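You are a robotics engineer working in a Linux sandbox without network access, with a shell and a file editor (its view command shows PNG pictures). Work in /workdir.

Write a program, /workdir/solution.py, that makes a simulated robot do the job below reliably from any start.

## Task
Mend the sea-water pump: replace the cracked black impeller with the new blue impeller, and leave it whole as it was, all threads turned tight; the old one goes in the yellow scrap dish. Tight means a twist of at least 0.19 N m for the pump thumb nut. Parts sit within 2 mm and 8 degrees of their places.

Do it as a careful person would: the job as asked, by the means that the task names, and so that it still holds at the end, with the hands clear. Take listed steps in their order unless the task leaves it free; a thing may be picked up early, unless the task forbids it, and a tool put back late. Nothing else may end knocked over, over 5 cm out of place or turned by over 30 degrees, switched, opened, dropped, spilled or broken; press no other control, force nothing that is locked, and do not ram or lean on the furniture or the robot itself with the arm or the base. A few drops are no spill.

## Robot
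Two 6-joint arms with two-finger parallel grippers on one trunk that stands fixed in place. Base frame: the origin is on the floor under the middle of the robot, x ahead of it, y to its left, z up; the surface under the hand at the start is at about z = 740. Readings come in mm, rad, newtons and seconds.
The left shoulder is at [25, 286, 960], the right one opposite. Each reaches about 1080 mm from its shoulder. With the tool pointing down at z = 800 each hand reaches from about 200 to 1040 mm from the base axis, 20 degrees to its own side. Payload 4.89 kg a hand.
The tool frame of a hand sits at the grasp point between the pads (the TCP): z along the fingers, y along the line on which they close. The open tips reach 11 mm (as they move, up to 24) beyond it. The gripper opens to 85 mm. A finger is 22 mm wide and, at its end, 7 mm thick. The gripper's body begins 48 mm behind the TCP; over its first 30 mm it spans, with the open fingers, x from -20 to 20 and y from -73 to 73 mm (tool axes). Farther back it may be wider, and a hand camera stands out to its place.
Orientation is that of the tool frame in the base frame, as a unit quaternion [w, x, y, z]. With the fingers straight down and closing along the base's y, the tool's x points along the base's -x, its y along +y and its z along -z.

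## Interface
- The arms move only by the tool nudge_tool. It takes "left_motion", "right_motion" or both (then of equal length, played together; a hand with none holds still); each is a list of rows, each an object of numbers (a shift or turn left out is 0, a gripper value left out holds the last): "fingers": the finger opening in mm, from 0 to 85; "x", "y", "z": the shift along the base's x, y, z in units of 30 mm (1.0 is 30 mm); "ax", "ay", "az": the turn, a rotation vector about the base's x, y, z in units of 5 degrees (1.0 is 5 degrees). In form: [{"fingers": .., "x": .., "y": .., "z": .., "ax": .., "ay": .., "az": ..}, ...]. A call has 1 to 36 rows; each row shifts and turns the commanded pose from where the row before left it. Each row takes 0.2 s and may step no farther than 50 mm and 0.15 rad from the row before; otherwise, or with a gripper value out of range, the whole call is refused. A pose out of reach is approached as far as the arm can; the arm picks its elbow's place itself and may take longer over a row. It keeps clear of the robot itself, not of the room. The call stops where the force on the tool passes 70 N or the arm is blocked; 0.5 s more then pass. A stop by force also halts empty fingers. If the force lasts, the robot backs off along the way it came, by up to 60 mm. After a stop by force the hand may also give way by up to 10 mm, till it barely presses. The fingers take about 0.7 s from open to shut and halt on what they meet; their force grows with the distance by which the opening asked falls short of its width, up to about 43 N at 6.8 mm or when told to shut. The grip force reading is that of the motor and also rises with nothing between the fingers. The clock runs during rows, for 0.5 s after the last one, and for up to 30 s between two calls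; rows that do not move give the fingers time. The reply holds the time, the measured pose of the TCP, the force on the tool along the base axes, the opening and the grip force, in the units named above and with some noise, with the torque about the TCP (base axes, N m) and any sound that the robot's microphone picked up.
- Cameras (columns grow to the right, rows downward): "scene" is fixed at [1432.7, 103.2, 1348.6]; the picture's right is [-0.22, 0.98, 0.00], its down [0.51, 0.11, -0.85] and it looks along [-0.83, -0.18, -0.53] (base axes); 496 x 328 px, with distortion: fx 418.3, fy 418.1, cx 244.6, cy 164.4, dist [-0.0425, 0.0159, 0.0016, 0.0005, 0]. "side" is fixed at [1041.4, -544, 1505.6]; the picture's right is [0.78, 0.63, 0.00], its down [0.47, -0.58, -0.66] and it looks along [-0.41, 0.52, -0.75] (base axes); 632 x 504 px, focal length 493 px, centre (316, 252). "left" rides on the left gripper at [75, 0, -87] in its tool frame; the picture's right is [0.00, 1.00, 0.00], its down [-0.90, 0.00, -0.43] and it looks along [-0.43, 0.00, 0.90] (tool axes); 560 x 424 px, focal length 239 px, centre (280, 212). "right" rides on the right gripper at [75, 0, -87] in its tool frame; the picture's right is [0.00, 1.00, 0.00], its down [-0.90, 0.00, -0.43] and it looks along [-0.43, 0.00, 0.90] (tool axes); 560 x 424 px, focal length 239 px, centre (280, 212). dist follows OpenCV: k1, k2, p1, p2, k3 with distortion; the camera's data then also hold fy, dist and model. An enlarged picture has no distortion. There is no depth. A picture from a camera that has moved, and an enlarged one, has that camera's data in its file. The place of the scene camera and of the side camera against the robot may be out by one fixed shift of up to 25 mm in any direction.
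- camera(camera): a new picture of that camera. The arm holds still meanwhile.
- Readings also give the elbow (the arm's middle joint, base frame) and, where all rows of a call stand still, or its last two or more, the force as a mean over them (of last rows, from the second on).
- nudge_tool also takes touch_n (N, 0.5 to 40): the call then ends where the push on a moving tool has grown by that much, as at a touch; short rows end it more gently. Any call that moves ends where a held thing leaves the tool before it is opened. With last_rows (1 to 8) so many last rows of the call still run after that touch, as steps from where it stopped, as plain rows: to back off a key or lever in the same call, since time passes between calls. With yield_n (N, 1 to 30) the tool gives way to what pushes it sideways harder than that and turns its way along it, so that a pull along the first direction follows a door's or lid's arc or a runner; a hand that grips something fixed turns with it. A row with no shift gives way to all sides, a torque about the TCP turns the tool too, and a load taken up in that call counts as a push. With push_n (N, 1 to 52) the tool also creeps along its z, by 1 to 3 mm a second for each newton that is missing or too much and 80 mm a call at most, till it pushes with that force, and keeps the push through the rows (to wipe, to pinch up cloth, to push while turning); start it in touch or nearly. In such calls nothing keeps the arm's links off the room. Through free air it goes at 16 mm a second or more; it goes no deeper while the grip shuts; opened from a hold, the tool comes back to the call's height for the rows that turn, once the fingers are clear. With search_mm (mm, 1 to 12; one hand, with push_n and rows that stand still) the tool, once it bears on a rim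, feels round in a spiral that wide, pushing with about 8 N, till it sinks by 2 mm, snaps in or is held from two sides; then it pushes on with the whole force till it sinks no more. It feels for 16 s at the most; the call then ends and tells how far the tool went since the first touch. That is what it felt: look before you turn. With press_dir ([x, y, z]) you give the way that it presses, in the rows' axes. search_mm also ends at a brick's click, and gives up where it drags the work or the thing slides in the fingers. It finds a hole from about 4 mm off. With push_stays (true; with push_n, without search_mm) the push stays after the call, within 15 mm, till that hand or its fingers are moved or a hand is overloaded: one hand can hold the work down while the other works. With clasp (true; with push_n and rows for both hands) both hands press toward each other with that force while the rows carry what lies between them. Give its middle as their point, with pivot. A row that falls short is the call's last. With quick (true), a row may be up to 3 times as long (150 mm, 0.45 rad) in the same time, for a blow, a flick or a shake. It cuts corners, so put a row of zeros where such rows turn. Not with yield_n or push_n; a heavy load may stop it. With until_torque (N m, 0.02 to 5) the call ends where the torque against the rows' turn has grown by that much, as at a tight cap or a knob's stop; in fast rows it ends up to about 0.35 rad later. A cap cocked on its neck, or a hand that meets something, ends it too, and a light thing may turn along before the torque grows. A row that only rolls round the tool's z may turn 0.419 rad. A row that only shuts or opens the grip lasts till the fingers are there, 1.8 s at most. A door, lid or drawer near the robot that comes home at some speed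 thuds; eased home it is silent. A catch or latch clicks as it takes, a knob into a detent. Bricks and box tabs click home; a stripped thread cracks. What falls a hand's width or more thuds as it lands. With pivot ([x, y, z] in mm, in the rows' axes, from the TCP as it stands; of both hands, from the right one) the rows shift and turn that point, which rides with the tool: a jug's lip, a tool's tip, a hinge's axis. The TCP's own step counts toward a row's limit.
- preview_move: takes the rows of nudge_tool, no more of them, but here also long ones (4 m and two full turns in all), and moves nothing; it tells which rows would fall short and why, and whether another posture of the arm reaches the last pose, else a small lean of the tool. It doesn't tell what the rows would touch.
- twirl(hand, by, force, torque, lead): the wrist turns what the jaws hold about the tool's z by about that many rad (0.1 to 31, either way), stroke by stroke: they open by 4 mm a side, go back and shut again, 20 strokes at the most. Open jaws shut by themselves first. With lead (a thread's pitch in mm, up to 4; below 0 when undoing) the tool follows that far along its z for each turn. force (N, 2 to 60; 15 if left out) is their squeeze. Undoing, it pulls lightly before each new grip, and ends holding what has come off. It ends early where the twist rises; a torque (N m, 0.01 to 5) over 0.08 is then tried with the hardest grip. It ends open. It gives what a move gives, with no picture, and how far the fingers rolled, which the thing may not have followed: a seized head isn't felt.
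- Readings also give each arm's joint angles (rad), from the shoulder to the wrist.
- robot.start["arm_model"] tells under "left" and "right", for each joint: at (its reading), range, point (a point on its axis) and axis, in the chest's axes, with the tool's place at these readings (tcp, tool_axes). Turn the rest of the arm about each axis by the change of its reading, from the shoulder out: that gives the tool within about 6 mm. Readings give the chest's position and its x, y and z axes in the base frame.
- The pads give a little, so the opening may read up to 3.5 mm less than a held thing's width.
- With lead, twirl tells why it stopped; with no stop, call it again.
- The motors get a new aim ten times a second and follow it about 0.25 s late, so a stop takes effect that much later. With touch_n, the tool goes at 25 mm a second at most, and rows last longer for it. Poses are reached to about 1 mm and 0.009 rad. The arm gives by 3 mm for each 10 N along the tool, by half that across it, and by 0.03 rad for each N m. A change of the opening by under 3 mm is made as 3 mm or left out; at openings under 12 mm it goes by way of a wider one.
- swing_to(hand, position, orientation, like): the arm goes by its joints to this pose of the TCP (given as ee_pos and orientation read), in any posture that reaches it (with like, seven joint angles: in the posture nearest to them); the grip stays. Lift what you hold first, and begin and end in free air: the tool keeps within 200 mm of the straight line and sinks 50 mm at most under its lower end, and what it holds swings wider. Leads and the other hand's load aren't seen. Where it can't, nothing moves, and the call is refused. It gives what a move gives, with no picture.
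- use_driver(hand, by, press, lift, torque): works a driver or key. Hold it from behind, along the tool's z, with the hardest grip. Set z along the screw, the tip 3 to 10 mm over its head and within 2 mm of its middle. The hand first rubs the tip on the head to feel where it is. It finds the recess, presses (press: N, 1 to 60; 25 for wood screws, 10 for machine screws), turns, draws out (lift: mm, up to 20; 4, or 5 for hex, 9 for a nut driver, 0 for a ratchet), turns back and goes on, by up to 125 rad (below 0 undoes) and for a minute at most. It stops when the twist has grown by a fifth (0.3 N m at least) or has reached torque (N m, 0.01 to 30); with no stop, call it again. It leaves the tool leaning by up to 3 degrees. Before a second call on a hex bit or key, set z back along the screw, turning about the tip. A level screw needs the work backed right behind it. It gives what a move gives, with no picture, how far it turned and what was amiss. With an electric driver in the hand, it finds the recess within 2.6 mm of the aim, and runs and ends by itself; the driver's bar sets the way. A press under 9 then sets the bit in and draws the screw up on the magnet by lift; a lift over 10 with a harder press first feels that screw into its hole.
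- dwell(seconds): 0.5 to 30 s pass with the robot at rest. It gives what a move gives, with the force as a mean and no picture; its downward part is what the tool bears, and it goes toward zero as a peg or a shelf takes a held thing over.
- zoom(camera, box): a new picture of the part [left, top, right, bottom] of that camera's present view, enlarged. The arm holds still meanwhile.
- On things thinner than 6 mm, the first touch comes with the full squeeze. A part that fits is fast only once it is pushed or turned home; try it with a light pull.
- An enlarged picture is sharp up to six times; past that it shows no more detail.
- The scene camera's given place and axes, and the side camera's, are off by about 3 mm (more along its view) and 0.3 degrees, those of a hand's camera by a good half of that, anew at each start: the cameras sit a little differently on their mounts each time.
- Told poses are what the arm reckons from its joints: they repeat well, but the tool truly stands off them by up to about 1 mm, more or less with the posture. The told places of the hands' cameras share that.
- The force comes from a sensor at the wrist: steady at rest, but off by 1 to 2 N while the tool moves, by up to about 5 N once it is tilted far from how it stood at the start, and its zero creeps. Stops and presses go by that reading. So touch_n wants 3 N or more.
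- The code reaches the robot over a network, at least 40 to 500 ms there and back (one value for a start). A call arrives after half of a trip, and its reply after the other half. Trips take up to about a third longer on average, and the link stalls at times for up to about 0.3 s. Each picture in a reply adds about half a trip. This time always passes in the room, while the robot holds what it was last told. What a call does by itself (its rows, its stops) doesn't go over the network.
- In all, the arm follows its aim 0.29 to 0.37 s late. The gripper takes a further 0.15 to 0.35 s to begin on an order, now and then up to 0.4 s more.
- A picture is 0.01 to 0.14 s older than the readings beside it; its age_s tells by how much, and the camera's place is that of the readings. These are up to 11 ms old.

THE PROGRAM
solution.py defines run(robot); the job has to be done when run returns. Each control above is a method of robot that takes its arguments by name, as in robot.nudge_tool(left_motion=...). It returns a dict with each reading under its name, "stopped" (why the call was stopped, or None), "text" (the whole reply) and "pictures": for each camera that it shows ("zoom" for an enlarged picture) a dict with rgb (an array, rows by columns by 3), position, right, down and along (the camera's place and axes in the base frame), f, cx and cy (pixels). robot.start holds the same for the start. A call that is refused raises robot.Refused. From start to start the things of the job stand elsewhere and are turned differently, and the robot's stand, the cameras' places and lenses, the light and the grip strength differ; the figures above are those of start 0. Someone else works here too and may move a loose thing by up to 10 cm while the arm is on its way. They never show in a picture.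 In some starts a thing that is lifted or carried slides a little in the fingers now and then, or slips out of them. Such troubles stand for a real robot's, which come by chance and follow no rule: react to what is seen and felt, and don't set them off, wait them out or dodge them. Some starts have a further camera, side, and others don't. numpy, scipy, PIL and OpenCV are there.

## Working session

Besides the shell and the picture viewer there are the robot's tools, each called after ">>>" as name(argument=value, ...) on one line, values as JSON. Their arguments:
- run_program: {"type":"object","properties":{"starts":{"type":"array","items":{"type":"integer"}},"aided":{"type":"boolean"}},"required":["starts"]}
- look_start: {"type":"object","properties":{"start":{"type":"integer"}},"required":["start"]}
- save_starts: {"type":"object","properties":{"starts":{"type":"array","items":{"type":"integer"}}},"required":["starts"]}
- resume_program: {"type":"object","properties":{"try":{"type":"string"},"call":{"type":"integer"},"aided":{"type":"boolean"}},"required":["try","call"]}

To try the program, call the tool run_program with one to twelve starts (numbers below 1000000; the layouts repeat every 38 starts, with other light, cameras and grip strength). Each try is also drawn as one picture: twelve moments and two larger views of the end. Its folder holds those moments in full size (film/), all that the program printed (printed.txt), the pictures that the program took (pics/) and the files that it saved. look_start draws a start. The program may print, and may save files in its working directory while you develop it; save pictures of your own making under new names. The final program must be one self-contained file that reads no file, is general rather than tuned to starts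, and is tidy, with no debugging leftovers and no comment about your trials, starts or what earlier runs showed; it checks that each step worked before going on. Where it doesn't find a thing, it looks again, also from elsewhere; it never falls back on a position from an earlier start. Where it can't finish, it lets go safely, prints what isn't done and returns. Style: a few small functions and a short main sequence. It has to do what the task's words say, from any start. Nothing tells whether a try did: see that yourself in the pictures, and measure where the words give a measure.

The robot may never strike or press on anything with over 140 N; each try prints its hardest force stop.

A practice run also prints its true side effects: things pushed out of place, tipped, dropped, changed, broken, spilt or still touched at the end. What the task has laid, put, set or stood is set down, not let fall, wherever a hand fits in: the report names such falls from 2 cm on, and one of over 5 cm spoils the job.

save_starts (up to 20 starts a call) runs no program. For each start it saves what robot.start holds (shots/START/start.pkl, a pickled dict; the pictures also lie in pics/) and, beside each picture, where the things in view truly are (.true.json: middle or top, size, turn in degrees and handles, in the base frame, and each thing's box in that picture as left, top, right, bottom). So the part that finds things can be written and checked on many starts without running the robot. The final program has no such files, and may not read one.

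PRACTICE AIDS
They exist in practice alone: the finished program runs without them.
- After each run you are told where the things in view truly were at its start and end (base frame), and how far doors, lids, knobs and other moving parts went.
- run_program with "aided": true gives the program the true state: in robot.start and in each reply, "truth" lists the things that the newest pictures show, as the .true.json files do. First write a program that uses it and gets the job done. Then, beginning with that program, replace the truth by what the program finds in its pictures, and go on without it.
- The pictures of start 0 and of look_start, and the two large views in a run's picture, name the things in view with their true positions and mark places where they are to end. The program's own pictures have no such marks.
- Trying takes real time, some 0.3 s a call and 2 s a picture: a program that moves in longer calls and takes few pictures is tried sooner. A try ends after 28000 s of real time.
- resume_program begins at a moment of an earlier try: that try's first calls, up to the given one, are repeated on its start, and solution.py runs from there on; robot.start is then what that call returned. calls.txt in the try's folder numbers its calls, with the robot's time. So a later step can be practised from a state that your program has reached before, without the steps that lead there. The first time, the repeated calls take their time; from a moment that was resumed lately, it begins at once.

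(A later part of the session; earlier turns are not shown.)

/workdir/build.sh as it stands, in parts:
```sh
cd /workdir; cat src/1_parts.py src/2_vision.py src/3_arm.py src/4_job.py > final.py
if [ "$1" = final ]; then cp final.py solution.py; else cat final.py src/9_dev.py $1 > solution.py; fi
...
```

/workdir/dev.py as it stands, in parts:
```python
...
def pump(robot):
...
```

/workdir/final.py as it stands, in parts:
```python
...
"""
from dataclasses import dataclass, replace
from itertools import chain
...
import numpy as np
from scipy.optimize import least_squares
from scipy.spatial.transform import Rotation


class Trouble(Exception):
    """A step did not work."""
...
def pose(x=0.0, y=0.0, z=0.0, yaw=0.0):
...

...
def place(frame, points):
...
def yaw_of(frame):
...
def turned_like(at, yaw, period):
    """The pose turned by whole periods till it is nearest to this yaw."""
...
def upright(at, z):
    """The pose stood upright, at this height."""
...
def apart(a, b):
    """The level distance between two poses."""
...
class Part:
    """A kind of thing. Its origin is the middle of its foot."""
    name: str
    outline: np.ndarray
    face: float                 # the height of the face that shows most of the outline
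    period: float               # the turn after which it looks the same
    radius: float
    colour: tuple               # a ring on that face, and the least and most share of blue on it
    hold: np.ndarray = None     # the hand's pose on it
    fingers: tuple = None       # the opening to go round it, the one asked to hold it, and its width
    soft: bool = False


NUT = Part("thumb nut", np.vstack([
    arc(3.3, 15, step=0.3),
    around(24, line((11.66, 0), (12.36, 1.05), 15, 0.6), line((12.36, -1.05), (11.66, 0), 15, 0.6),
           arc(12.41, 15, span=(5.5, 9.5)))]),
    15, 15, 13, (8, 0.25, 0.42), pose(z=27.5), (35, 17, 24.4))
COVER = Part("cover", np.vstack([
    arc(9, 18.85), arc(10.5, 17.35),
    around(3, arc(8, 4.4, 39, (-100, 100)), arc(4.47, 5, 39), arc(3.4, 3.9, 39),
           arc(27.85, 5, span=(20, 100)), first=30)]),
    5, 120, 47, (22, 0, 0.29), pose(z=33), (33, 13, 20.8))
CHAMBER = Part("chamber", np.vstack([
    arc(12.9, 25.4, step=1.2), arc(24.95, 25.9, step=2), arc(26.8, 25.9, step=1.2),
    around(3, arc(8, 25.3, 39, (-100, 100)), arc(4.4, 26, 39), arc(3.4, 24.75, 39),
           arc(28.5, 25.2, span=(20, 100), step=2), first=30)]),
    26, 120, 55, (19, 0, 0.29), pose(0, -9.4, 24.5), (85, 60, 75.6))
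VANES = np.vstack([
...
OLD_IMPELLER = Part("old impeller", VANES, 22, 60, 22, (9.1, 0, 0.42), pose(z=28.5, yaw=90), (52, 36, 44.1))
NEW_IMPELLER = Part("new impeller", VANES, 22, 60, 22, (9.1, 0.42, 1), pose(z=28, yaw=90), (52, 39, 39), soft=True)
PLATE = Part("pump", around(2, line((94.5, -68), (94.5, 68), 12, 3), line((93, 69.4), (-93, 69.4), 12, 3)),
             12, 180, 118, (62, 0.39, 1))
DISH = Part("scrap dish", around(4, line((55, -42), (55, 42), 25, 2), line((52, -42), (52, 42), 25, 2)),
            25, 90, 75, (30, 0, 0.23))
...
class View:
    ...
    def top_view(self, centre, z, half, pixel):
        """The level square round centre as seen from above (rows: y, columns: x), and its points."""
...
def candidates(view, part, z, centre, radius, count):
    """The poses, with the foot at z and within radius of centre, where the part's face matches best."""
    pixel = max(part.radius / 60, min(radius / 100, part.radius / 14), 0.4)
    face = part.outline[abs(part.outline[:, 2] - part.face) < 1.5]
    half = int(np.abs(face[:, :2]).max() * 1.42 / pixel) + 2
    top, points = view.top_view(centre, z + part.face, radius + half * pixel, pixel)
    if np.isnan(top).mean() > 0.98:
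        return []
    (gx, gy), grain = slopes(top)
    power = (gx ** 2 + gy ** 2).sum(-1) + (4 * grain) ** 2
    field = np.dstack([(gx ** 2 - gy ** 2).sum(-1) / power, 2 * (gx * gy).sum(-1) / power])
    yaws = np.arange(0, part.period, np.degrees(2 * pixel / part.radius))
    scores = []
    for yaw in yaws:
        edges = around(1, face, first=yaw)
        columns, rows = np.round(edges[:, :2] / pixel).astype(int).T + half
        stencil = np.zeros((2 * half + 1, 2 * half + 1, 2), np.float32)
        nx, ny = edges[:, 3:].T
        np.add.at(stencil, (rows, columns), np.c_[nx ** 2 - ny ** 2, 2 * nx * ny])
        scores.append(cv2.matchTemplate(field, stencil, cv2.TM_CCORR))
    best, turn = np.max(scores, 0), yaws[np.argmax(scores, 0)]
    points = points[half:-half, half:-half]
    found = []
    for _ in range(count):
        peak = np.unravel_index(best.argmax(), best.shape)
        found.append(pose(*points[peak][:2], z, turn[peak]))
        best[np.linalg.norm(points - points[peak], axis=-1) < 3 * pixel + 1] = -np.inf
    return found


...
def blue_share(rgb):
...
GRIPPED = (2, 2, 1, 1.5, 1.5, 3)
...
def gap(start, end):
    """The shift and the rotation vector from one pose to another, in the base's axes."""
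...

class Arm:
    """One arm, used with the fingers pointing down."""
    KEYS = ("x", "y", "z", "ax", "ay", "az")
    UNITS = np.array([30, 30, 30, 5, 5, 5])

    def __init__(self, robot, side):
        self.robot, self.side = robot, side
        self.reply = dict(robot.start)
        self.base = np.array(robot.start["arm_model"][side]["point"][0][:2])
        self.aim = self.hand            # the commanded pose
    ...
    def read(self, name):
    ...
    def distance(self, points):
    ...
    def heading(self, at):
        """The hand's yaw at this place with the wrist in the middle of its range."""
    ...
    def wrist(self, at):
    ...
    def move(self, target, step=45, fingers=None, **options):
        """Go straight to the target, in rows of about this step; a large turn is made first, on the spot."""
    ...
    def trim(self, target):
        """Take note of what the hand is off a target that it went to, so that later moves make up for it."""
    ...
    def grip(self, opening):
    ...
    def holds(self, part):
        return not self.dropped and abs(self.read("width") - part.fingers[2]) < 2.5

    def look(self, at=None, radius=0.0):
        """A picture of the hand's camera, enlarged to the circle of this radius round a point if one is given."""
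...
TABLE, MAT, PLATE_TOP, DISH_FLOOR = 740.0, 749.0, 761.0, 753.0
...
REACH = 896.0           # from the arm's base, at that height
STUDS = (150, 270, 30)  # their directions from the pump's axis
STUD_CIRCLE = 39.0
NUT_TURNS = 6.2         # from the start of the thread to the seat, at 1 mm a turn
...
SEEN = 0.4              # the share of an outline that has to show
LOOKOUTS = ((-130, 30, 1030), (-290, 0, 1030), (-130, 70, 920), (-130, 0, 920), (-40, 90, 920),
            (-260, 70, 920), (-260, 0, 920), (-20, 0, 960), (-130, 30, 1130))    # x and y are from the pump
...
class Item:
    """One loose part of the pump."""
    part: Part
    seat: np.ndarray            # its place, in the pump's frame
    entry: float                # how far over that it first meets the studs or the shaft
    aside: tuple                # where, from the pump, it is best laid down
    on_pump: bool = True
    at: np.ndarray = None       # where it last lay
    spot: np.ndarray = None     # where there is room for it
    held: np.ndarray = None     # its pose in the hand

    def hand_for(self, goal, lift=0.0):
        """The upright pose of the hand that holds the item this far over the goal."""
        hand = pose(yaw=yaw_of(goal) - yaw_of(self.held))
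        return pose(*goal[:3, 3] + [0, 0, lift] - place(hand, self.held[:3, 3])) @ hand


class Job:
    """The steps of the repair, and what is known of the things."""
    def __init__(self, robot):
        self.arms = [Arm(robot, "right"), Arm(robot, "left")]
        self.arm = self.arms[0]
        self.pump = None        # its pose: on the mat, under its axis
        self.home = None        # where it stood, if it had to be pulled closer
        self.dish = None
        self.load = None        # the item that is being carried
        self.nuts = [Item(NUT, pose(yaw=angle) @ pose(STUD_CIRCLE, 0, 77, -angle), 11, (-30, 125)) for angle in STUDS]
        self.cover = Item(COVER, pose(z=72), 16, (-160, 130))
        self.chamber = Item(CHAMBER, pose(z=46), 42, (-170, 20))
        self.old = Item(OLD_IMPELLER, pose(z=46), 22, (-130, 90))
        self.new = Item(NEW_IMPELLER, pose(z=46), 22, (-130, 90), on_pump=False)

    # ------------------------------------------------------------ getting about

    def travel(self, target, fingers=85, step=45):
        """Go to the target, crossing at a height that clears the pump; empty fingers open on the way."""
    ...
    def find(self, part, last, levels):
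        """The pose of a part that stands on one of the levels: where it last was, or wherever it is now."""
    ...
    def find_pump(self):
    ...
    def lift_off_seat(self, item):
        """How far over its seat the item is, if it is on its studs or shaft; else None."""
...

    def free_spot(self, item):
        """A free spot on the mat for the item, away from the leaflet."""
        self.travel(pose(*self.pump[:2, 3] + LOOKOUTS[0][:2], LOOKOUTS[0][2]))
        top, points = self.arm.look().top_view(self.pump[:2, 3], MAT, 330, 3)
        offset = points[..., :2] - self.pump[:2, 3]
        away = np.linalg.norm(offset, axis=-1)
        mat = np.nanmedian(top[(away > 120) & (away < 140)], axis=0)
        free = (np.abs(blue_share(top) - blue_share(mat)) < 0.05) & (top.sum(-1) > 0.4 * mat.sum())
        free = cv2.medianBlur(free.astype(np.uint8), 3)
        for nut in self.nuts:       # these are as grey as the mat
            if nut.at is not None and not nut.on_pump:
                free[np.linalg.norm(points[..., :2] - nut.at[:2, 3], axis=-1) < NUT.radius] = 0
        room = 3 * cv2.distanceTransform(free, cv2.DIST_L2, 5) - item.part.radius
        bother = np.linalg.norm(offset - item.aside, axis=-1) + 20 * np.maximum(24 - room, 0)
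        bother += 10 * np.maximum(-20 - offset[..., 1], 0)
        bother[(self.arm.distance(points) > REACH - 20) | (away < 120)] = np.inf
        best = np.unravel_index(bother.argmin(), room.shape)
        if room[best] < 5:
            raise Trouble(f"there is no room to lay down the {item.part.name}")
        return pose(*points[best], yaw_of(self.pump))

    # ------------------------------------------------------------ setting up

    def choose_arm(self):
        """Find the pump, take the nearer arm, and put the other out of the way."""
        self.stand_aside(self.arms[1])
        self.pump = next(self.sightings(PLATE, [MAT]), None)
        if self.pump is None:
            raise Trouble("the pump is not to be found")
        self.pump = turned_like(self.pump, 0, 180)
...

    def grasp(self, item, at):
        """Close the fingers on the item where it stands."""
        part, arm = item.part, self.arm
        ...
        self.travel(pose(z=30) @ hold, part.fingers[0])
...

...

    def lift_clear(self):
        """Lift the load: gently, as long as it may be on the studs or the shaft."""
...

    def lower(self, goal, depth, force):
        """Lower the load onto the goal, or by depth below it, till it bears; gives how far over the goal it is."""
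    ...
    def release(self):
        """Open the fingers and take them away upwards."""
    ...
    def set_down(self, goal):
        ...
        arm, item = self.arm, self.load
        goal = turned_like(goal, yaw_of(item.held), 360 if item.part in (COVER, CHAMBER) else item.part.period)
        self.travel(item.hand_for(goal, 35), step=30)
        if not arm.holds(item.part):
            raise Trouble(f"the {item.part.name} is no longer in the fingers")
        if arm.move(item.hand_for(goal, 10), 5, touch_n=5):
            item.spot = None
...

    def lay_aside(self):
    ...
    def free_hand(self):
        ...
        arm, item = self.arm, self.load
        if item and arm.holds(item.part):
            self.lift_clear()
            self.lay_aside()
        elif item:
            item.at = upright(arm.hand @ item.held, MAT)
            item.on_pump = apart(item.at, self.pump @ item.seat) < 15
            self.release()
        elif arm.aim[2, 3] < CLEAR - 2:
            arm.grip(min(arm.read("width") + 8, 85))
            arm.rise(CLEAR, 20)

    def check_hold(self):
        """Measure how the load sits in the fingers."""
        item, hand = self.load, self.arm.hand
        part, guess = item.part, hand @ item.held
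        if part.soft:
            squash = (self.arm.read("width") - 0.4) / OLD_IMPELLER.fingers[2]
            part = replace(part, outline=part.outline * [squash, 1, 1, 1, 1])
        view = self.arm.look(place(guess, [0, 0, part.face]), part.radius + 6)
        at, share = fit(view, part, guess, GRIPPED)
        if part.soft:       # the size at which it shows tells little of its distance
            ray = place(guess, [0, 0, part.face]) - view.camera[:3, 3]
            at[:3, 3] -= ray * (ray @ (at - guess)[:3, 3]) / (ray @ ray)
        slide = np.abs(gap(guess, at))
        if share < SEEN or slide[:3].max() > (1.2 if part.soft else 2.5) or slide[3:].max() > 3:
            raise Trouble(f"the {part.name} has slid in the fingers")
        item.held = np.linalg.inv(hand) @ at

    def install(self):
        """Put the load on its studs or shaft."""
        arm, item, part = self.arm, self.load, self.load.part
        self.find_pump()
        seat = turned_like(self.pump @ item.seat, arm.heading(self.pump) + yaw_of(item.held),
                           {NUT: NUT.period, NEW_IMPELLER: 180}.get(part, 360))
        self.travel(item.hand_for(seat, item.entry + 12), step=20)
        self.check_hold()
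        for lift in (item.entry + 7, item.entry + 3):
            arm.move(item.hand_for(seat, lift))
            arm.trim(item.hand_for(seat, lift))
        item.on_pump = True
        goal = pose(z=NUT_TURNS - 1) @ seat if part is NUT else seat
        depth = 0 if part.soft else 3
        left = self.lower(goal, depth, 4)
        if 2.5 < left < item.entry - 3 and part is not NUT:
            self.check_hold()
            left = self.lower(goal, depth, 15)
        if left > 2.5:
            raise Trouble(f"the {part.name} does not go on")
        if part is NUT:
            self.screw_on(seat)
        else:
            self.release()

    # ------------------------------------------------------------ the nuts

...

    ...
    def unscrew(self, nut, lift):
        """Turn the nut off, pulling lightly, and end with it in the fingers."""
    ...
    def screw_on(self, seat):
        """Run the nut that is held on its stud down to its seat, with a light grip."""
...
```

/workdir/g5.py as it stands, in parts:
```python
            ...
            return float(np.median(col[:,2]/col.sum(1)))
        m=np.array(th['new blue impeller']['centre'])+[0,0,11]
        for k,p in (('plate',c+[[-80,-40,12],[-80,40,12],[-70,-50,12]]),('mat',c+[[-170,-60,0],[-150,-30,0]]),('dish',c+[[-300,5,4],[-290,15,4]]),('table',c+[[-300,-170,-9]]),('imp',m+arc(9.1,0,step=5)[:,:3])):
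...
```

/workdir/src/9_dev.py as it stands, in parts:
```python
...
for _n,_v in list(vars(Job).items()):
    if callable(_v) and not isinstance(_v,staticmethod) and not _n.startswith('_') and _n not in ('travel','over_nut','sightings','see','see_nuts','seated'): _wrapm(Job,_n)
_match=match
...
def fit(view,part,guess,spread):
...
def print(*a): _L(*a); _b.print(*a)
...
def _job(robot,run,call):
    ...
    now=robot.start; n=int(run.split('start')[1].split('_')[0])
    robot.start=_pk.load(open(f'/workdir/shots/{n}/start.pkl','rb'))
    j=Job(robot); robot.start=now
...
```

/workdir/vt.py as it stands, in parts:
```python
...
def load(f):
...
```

View /workdir/v/a.png

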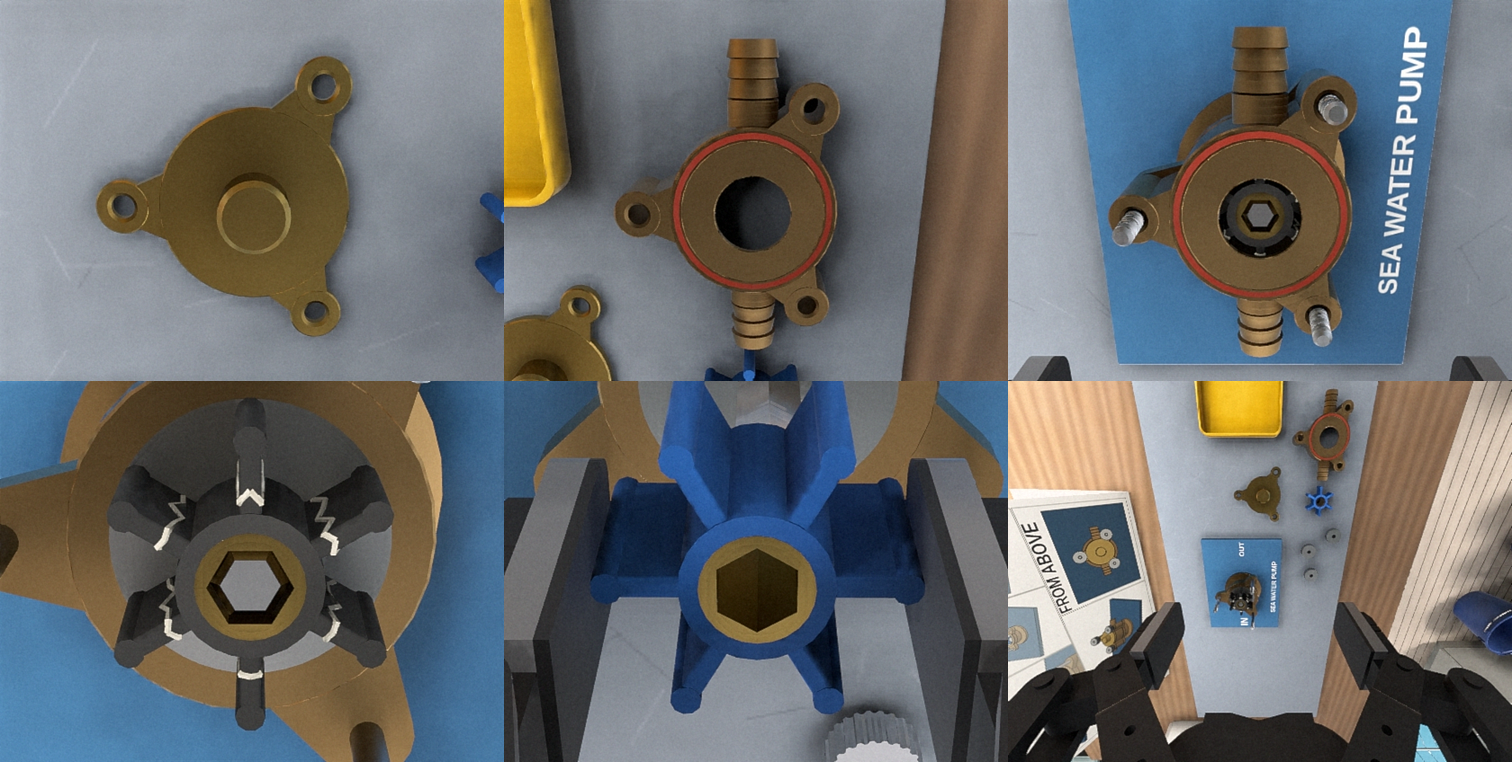

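```bash
cd /workdir && cp -r src src_v2 && python3 - <<'EOF'
import re
p='src/1_parts.py'; s=open(p).read()
s=s.replace('''    fingers: tuple = None       # the opening to go round it, the one asked to hold it, and its width
    soft: bool = False
''','''    fingers: tuple = None       # the opening to go round it, the one asked to hold it, and its width
    keyed: bool = False         # whether it has to go back turned just as it was
    soft: bool = False

    @property
    def turn(self):
        """The turn after which it fits the same."""
        return 360 if self.keyed else self.period
''')
s=s.replace("pose(z=33), (33, 13, 20.8))","pose(z=33), (33, 13, 20.8), keyed=True)")
s=s.replace("pose(0, -9.4, 24.5), (85, 60, 75.6))","pose(0, -9.4, 24.5), (85, 60, 75.6), keyed=True)")
s=s.replace("26, 120, 55, (19","26, 120, 57, (19")
s=s.replace("(52, 39, 39), soft=True)","(52, 39, 44.1), soft=True)")
open(p,'w').write(s)

p='src/3_arm.py'; s=open(p).read()
s=s.replace('''        return not self.dropped and abs(self.read("width") - part.fingers[2]) < 2.5
''','''        """Whether the fingers press on something as wide as the part, which gives if it is soft."""
        width = part.fingers[2]
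        least = part.fingers[1] - 1 if part.soft else width - 2.5
        return least < self.read("width") < width + 2.5 and self.read("grasp_force") > 0.4
''')
open(p,'w').write(s)

p='src/4_job.py'; s=open(p).read()
a=s.index("    def free_spot(self, item):"); b=s.index("    # ------------------------------------------------------------ setting up")
s=s[:a]+'''    def free_mat(self):
        """A map of where the mat round the pump is free, and its points, 3 mm apart."""
        self.travel(pose(*self.pump[:2, 3] + LOOKOUTS[0][:2], LOOKOUTS[0][2]))
        top, points = self.arm.look().top_view(self.pump[:2, 3], MAT, 330, 3)
        away = np.linalg.norm(points - self.pump[:3, 3], axis=-1)
        mat = np.nanmedian(top[(away > 120) & (away < 140)], axis=0)
        free = (np.abs(blue_share(top) - blue_share(mat)) < 0.05) & (top.sum(-1) > 0.4 * mat.sum())
        free = cv2.medianBlur(free.astype(np.uint8), 3)
        for nut in self.nuts:       # these are as grey as the mat
            if nut.at is not None and not nut.on_pump:
                free[np.linalg.norm(points - nut.at[:3, 3], axis=-1) < NUT.radius] = 0
        return free, points

    def free_spot(self, item):
        """A spot on the mat for the item, away from the leaflet, that leaves room for the larger ones to come."""
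        free, points = self.free_mat()
        offset = (points - self.pump[:3, 3])[..., :2]
        barred = (self.arm.distance(points) > REACH - 20) | (np.linalg.norm(offset, axis=-1) < 120)
        larger = [other for other in (self.chamber, self.cover)
                  if other.spot is None and other.part.radius > item.part.radius]
        for each in larger + [item]:
            room = 3 * cv2.distanceTransform(free, cv2.DIST_L2, 5) - each.part.radius
            bother = np.linalg.norm(offset - each.aside, axis=-1) + 20 * np.maximum(24 - room, 0)
            bother += 10 * np.maximum(-20 - offset[..., 1], 0) + 1e6 * barred
            best = np.unravel_index(bother.argmin(), room.shape)
            free[np.linalg.norm(points - points[best], axis=-1) < each.part.radius + 8] = 0
        if room[best] < 5:
            raise Trouble(f"there is no room to lay down the {item.part.name}")
        return pose(*points[best], yaw_of(self.pump))

'''+s[b:]
a=s.index("    def grasp(self, item, at):"); b=s.index("    def lift_clear(self):")
s=s[:a]+'''    def best_hold(self, item, at):
        """Of the holds that are alike on the item, the one that leaves the fingers the most room."""
        part, arm = item.part, self.arm
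        others = [(other.part, other.at) for other in self.items if other is not item and not other.on_pump]
        things = [place(where, kind.outline[:, :3]) for kind, where in others + [(PLATE, self.pump), (DISH, self.dish)]
                  if where is not None]
        in_the_way = np.vstack(things + item.bumps)[:, :2]

        def merit(hold):
            room = cdist(finger_tips(hold, part.fingers[0])[:, :2], in_the_way).min()
            return min(room, 12) - abs(arm.wrist(hold)) / 100

        turns = np.arange(0, 360, part.turn)
        return max((turned_like(at @ pose(yaw=turn) @ part.hold, arm.heading(at), 180) for turn in turns), key=merit)

    def grasp(self, item, at):
        """Close the fingers on the item where it stands."""
        part, arm = item.part, self.arm
        hold = self.best_hold(item, at)
        self.travel(pose(z=30) @ hold, part.fingers[0])
        arm.trim(pose(z=30) @ hold)
        if arm.move(hold, 5, touch_n=6):
            item.bumps.append(finger_tips(hold, part.fingers[0]))
            raise Trouble(f"the fingers do not go round the {part.name}")
        arm.grip(part.fingers[1])
        at = turned_like(at, yaw_of(hold) - yaw_of(part.hold), part.turn)
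        item.held = np.linalg.inv(arm.hand) @ at
        item.held[1, 3] = (np.linalg.inv(hold) @ at)[1, 3]      # the fingers centre it

    def pick_up(self, item):
        """Find the item, on the pump or off it, take it and lift it clear."""
        part, lift = item.part, self.lift_off_seat(item)
        if lift is None:
            item.on_pump = False
            item.at = self.find(part, item.at, [MAT, PLATE_TOP, TABLE])
            self.grasp(item, item.at)
        elif part is NUT:
            self.unscrew(item, lift)
        else:
            self.grasp(item, pose(z=lift) @ self.pump @ item.seat)
        if not self.arm.holds(part):
            raise Trouble(f"the {part.name} is not in the fingers")
        self.load = item
        self.lift_clear()

'''+s[b:]
s=s.replace('''        goal = turned_like(goal, yaw_of(item.held), 360 if item.part in (COVER, CHAMBER) else item.part.period)
        self.travel(item.hand_for(goal, 35), step=30)
        if not arm.holds(item.part):
            raise Trouble(f"the {item.part.name} is no longer in the fingers")
''','''        goal = turned_like(goal, yaw_of(item.held), item.part.turn)
        self.travel(item.hand_for(goal, 35), step=30)
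''')
s=s.replace('''        if item and arm.holds(item.part):
            self.lift_clear()
            self.lay_aside()
        elif item:
            item.at = upright(arm.hand @ item.held, MAT)
            item.on_pump = apart(item.at, self.pump @ item.seat) < 15
            self.release()
''','''        if item:
            if arm.dropped:
                item.at = upright(arm.hand @ item.held, MAT)
                self.release()
            else:
                self.lift_clear()
                self.lay_aside()
            item.on_pump = True     # it may have fallen there
''')
a=s.index("    def check_hold(self):"); b=s.index("    # ------------------------------------------------------------ the nuts")
s=s[:a]+'''    def check_hold(self):
        """Measure how the load sits in the fingers."""
        item, hand = self.load, self.arm.hand
        part, guess = item.part, hand @ item.held
        if part.soft:
            squash = (self.arm.read("width") - 0.4) / part.fingers[2]
            part = replace(part, outline=part.outline * [squash, 1, 1, 1, 1])
        view = self.arm.look(place(guess, [0, 0, part.face]), part.radius + 6)
        at, share = max((fit(view, part, hand @ pose(x) @ item.held, GRIPPED) for x in (0, -1, 1, -2)),
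                        key=lambda found: found[1])
        if part.soft:       # the size at which it shows tells little of its distance
            ray = place(guess, [0, 0, part.face]) - view.camera[:3, 3]
            at[:3, 3] -= ray * (at - guess)[2, 3] / ray[2]
        slide = np.abs(gap(guess, at))
        if share < SEEN or slide[:3].max() > 2.5 or slide[3:].max() > 3:
            raise Trouble(f"the {part.name} has slid in the fingers")
        item.held = np.linalg.inv(hand) @ at

    def install(self):
        """Put the load on its studs or shaft."""
        arm, item, part = self.arm, self.load, self.load.part
        self.find_pump()
        seat = turned_like(self.pump @ item.seat, arm.heading(self.pump) + yaw_of(item.held), part.turn)
        self.travel(item.hand_for(seat, item.entry + 12), step=20)
        self.check_hold()
        for lift in (item.entry + 7, item.entry + 3):
            arm.move(item.hand_for(seat, lift))
            arm.trim(item.hand_for(seat, lift))
        item.on_pump = True
        goal = pose(z=NUT_TURNS - 1) @ seat if part is NUT else seat
        depth = 0 if part.soft else 3
        left = self.lower(goal, depth, 4)
        if 2.5 < left < item.entry - 3 and part is not NUT:
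            if not part.soft:
                self.check_hold()
            left = self.lower(goal, depth, 15)
        if left > 2.5:
            raise Trouble(f"the {part.name} does not go on")
        if part is NUT:
            self.screw_on(seat)
        else:
            self.release()

'''+s[b:]
s=s.replace('''    held: np.ndarray = None     # its pose in the hand
''','''    held: np.ndarray = None     # its pose in the hand
    bumps: list = field(default_factory=list)       # where the fingers met something beside it
''')
s=s.replace('''        self.new = Item(NEW_IMPELLER, pose(z=46), 22, (-130, 90), on_pump=False)
''','''        self.new = Item(NEW_IMPELLER, pose(z=46), 22, (-130, 90), on_pump=False)
        self.items = self.nuts + [self.cover, self.chamber, self.old, self.new]
''')
open(p,'w').write(s)
p='src/1_parts.py'; s=open(p).read()
s=s.replace("from dataclasses import dataclass, replace","from dataclasses import dataclass, field, replace")
s=s.replace("from scipy.optimize import least_squares\n","from scipy.optimize import least_squares\nfrom scipy.spatial.distance import cdist\n")
open(p,'w').write(s)
p='src/2_vision.py'; s=open(p).read()
s=s.replace("    field = np.dstack","    grain_free = np.dstack").replace("cv2.matchTemplate(field,","cv2.matchTemplate(grain_free,").replace("grain_free","directions")
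open(p,'w').write(s)
p='src/3_arm.py'; s=open(p).read()
s=s.replace('''class Arm:
''','''def finger_tips(hand, opening):
    """Points along the middles of the two finger tips."""
    return place(hand, [[x, side * (opening / 2 + 4), -23] for x in range(-11, 12, 2) for side in (-1, 1)])


class Arm:
''',1)
open(p,'w').write(s)
EOF
sed -i "s/'see_nuts','seated')/'see_nuts','seated','free_mat')/" src/9_dev.py; sh build.sh
cat > g10.py <<'EOF'
# offline check of free_spot on synthetic maps of all layouts
import json,glob,pickle,numpy as np
exec(open('final.py').read())
class R: pass
for n in range(38):
    T={}
    for f in glob.glob(f'shots/{n}/pics/*.true.json'):
        d=json.load(open(f))
        for t in (d if isinstance(d,list) else d.get('things',d.get('truth',[]))):
            if 'centre' in t: T[t['name']]=t['centre']
    r=R(); r.start=pickle.load(open(f'shots/{n}/start.pkl','rb'))
    j=Job(r); p=T['pump pedestal']; j.pump=pose(p[0],p[1],MAT); mat=np.array(p[:2])+[0,25]
    j.arm=min(j.arms,key=lambda a:a.distance(j.pump[:3,3]))
    ex=max(j.arm.distance((j.pump@nut.seat)[:3,3]) for nut in j.nuts)-REACH
    if ex>3:
        way=j.arm.base-j.pump[:2,3]; j.pump[0,3]-=ex*np.linalg.norm(way)/abs(way[0])
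    st=np.arange(-330,331,3); pts=np.stack(np.broadcast_arrays(j.pump[0,3]+st,j.pump[1,3]+st[:,None],MAT),-1)
    box=lambda c,hx,hy:(abs(pts[...,0]-c[0])<hx)&(abs(pts[...,1]-c[1])<hy)
    new=T.get('new blue impeller'); dish=T.get('yellow scrap dish',[p[0]-300,p[1]+5])
    base=box(mat,420,165)&~box(j.pump[:2,3]+[3,0],98,73)&~box(dish,58,58)&(pts[...,0]>j.pump[0,3]-310)
    if new: base&=np.hypot(pts[...,0]-new[0],pts[...,1]-new[1])>25
    out=[]
    for it in j.nuts+[j.cover,j.chamber]:
        j.free_mat=lambda:(base.astype(np.uint8),pts)
        try: it.spot=j.free_spot(it)
        except Trouble as e: out.append('FAIL'); break
        d=np.linalg.norm(pts-it.spot[:3,3],axis=-1); room=d[~base].min()-it.part.radius
        base=base&(d>it.part.radius); out.append(f"{(it.spot-j.pump)[:2,3].round().astype(int).tolist()} {room:.0f}")
    print(n,j.arm.side[0],p[:2],'new',None if not new else np.subtract(new,p)[:2],out)
EOF
python3 g10.py
```

```text
890 final.py
0 r [795.0, -95.0] new [-158.  125.] ['[-30, 126] 41', '[-78, 117] 23', '[18, 120] 23', '[-246, 126] 19', '[-168, 21] 18']Traceback (most recent call last):
  File "/workdir/g10.py", line 12, in <module>
    j=Job(r); p=T['pump pedestal']; j.pump=pose(p[0],p[1],MAT); mat=np.array(p[:2])+[0,25]
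                ~^^^^^^^^^^^^^^^^^
KeyError: 'pump pedestal'
```

```bash
cd /workdir && python3 - <<'EOF'
import json,glob
for n in range(38):
    T={}
    for f in glob.glob(f'shots/{n}/pics/*.true.json'):
        d=json.load(open(f))
        for t in (d if isinstance(d,list) else d.get('things',d.get('truth',[]))):
            if 'centre' in t: T[t['name']]=t['centre']
    if n in (1,2,3): print(n,T)
EOF
sed -i "s/p=T\['pump pedestal'\]/p=T.get('pump pedestal') or list(np.add(T.get('pump chamber') or T['pump cover'],[0,9,0]))/" g10.py; python3 g10.py 2>&1 | cut -c1-190
```

```text
1 {'new blue impeller': [608.0, 174.0, 760.0], 'pump chamber': [795.0, 46.0, 808.0], 'pump cover': [795.0, 46.0, 830.0], 'pump thumb nut': [761.0, 74.0, 833.0], 'pump leaflet': [760.0, -224.0, 873.0]}
2 {'new blue impeller': [697.0, 56.0, 760.0], 'pump chamber': [845.0, -104.0, 808.0], 'pump cover': [845.0, -104.0, 830.0], 'pump thumb nut': [811.0, -76.0, 833.0], 'yellow scrap dish': [545.0, -90.0, 761.0], 'pump leaflet': [780.0, -374.0, 873.0]}
3 {'new blue impeller': [642.0, 16.0, 760.0], 'pump chamber': [795.0, -54.0, 808.0], 'pump cover': [795.0, -54.0, 830.0], 'pump thumb nut': [761.0, -26.0, 833.0], 'pump leaflet': [762.0, -314.0, 873.0], 'pump pedestal': [795.0, -45.0, 793.0], 'yellow scrap dish': [495.0, -40.0, 761.0], 'pump kit board': [795.0, -20.0, 744.0]}
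0 r [795.0, -95.0] new [-158.  125.] ['[-30, 126] 41', '[-78, 117] 23', '[18, 120] 23', '[-246, 126] 19', '[-168, 21] 18']
1 l [np.float64(795.0), np.float64(55.0)] new [-187.  119.] ['[-12, 126] 41', '[30, 153] 25', '[57, 111] 25', '[-105, 132] 13', '[-168, 21] 18']
2 r [np.float64(845.0), np.float64(-95.0)] new [-148.  151.] ['[-33, 123] 38', '[-81, 132] 23', '[-111, 99] 19', '[-246, 126] 19', '[-168, 21] 18']
3 r [795.0, -45.0] new [-153.   61.] ['[-30, 126] 41', '[-78, 117] 23', '[-114, 153] 25', '[-222, 123] 19', '[-168, -36] 17']
4 l [795.0, 55.0] new [-147.  117.] ['[-30, 126] 41', '[-78, 117] 23', '[18, 135] 23', '[-243, 126] 19', '[-168, 18] 18']
5 l [np.float64(845.0), np.float64(5.0)] new [-144.   61.] ['[-30, 126] 41', '[-78, 117] 23', '[18, 135] 23', '[-162, -21] 18', '[-201, 123] 12']
6 l [795.0, 5.0] new [-138.   69.] ['[-30, 126] 41', '[-78, 117] 23', '[18, 135] 23', '[-213, 123] 21', '[-168, -24] 16']
7 r [795.0, -145.0] new [-168.   97.] ['[-30, 126] 41', '[-78, 117] 23', '[18, 135] 23', '[-249, 129] 16', '[-168, -3] 18']
8 l [np.float64(845.0), np.float64(55.0)] new [-167.   55.] ['[-30, 126] 41', '[-78, 117] 23', '[18, 135] 23', '[-222, 126] 19', '[-168, -42] 18']
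9 l [795.0, 5.0] new [-135.   85.] ['[-30, 126] 41', '[-78, 117] 23', '[18, 135] 23', '[-219, 123] 20', '[-168, -9] 18']
10 r [795.0, -95.0] new [-208.   99.] ['[-30, 126] 41', '[18, 120] 23', '[-9, 162] 17', '[-126, 129] 16', '[-168, 6] 18']
11 l [np.float64(795.0), np.float64(55.0)] new [-123.  165.] ['[-30, 126] 41', '[-78, 117] 23', '[18, 135] 23', '[-246, 126] 19', '[-168, 21] 18']
12 r [np.float64(895.0), np.float64(-95.0)] new [-154.  176.] ['[-132, 36] 26', '[-132, -15] 26', '[-168, 12] 18', '[-45, 129] 10', '[-186, 123] 8']
13 r [845.0, -45.0] new [-225.  104.] ['[-249, 153] 25', '[-186, 159] 20', '[-273, 108] 26', '[-102, 132] 13', '[-162, 21] 9']
14 r [np.float64(795.0), np.float64(-95.0)] new [-151.   94.] ['[-30, 126] 41', '[-78, 117] 23', '[18, 120] 23', '[-237, 126] 19', '[-168, -3] 18']
15 l [np.float64(845.0), np.float64(5.0)] new [-191.  147.] ['[0, 126] 41', '[42, 153] 25', '[-222, 105] 25', '[-93, 132] 13', '[-162, 21] 9']
16 r [np.float64(845.0), np.float64(-45.0)] new [-155.   96.] ['[-45, 114] 29', '[-78, 153] 25', '[-126, 156] 23', '[-228, 126] 19', '[-162, 9] 8']
17 r [795.0, -95.0] new [-231.  143.] ['[-15, 126] 41', '[-30, 165] 14', '[-270, 96] 23', '[-108, 132] 13', '[-168, 21] 18']
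18 r [np.float64(795.0), np.float64(-95.0)] new [-136.  136.] ['[-30, 126] 41', '[-78, 117] 23', '[18, 120] 23', '[-246, 126] 19', '[-168, 21] 18']
19 r [np.float64(895.0), np.float64(-145.0)] new [-184.  122.] ['[-33, 123] 38', '[-81, 132] 23', '[-117, 159] 19', '[-249, 129] 16', '[-159, 21] 6']
20 l [np.float64(845.0), np.float64(5.0)] new [-198.  115.] ['[-6, 126] 41', '[36, 153] 25', '[51, 111] 19', '[-99, 132] 13', '[-162, 21] 9']
21 r [np.float64(795.0), np.float64(-95.0)] new [-145.  169.] ['[-30, 126] 41', '[-78, 117] 23', '[18, 120] 23', '[-246, 126] 19', '[-168, 21] 18']
22 r [795.0, -45.0] new [-142.  168.] ['[-30, 126] 41', '[-78, 117] 23', '[-63, 159] 19', '[-246, 126] 19', '[-168, 21] 18']
23 r [795.0, -95.0] new [-119.  122.] ['[-30, 126] 41', '[18, 120] 23', '[-69, 156] 23', '[-246, 126] 19', '[-168, 21] 18']
24 l [795.0, 5.0] new [-191.   66.] ['[-30, 126] 41', '[18, 135] 23', '[63, 114] 25', '[-129, 129] 16', '[-168, -30] 17']
25 r [np.float64(795.0), np.float64(-95.0)] new [-236.  135.] ['[-15, 126] 41', '[-30, 165] 14', '[-186, 162] 17', '[-108, 132] 13', '[-168, 21] 18']
26 r [795.0, -45.0] new [-165.  158.] ['[-30, 126] 41', '[-78, 117] 23', '[-105, 156] 22', '[-246, 123] 16', '[-168, 21] 18']
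27 r [np.float64(895.0), np.float64(-95.0)] new [-148.  109.] ['[-39, 117] 32', '[-69, 156] 23', '[-108, 162] 14', '[-147, 15] 7', '[-195, 126] 9']
28 l [795.0, 5.0] new [-207.  176.] ['[-15, 126] 41', '[33, 117] 23', '[69, 153] 25', '[-108, 132] 13', '[-168, 21] 18']
29 r [np.float64(795.0), np.float64(-95.0)] new [-245.  141.] ['[-15, 126] 41', '[-30, 165] 14', '[-195, 114] 19', '[-108, 132] 13', '[-168, 21] 18']
30 r [845.0, -95.0] new [-227.  112.] ['[-30, 117] 32', '[-273, 153] 25', '[-192, 159] 20', '[-108, 132] 13', '[-168, 21] 18']
31 l [795.0, 5.0] new [-195.  110.] ['[-18, 126] 41', '[30, 117] 23', '[66, 153] 25', '[-111, 129] 13', '[-168, 15] 17']
32 r [np.float64(845.0), np.float64(-145.0)] new [-123.  131.] ['[-30, 126] 41', '[-69, 156] 22', '[-72, 105] 20', '[-246, 126] 19', '[-168, 21] 18']
33 l [np.float64(795.0), np.float64(55.0)] new [-202.   68.] ['[-30, 126] 41', '[18, 135] 23', '[63, 114] 25', '[-132, 126] 19', '[-168, -24] 17']
34 l [np.float64(845.0), np.float64(55.0)] new [-212.  128.] ['[-15, 126] 41', '[33, 117] 23', '[63, 156] 23', '[-108, 132] 13', '[-168, 21] 18']
35 r [795.0, -145.0] new [-131.  149.] ['[-30, 126] 41', '[-78, 117] 23', '[18, 135] 23', '[-246, 126] 19', '[-168, 21] 18']
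36 l [np.float64(795.0), np.float64(55.0)] new [-148.   73.] ['[-30, 126] 41', '[-78, 117] 23', '[18, 135] 23', '[-225, 123] 19', '[-168, -21] 16']
37 r [845.0, -95.0] new [-205.  141.] ['[-252, 99] 25', '[-267, 147] 25', '[-30, 117] 32', '[-108, 132] 13', '[-168, 21] 18']
```

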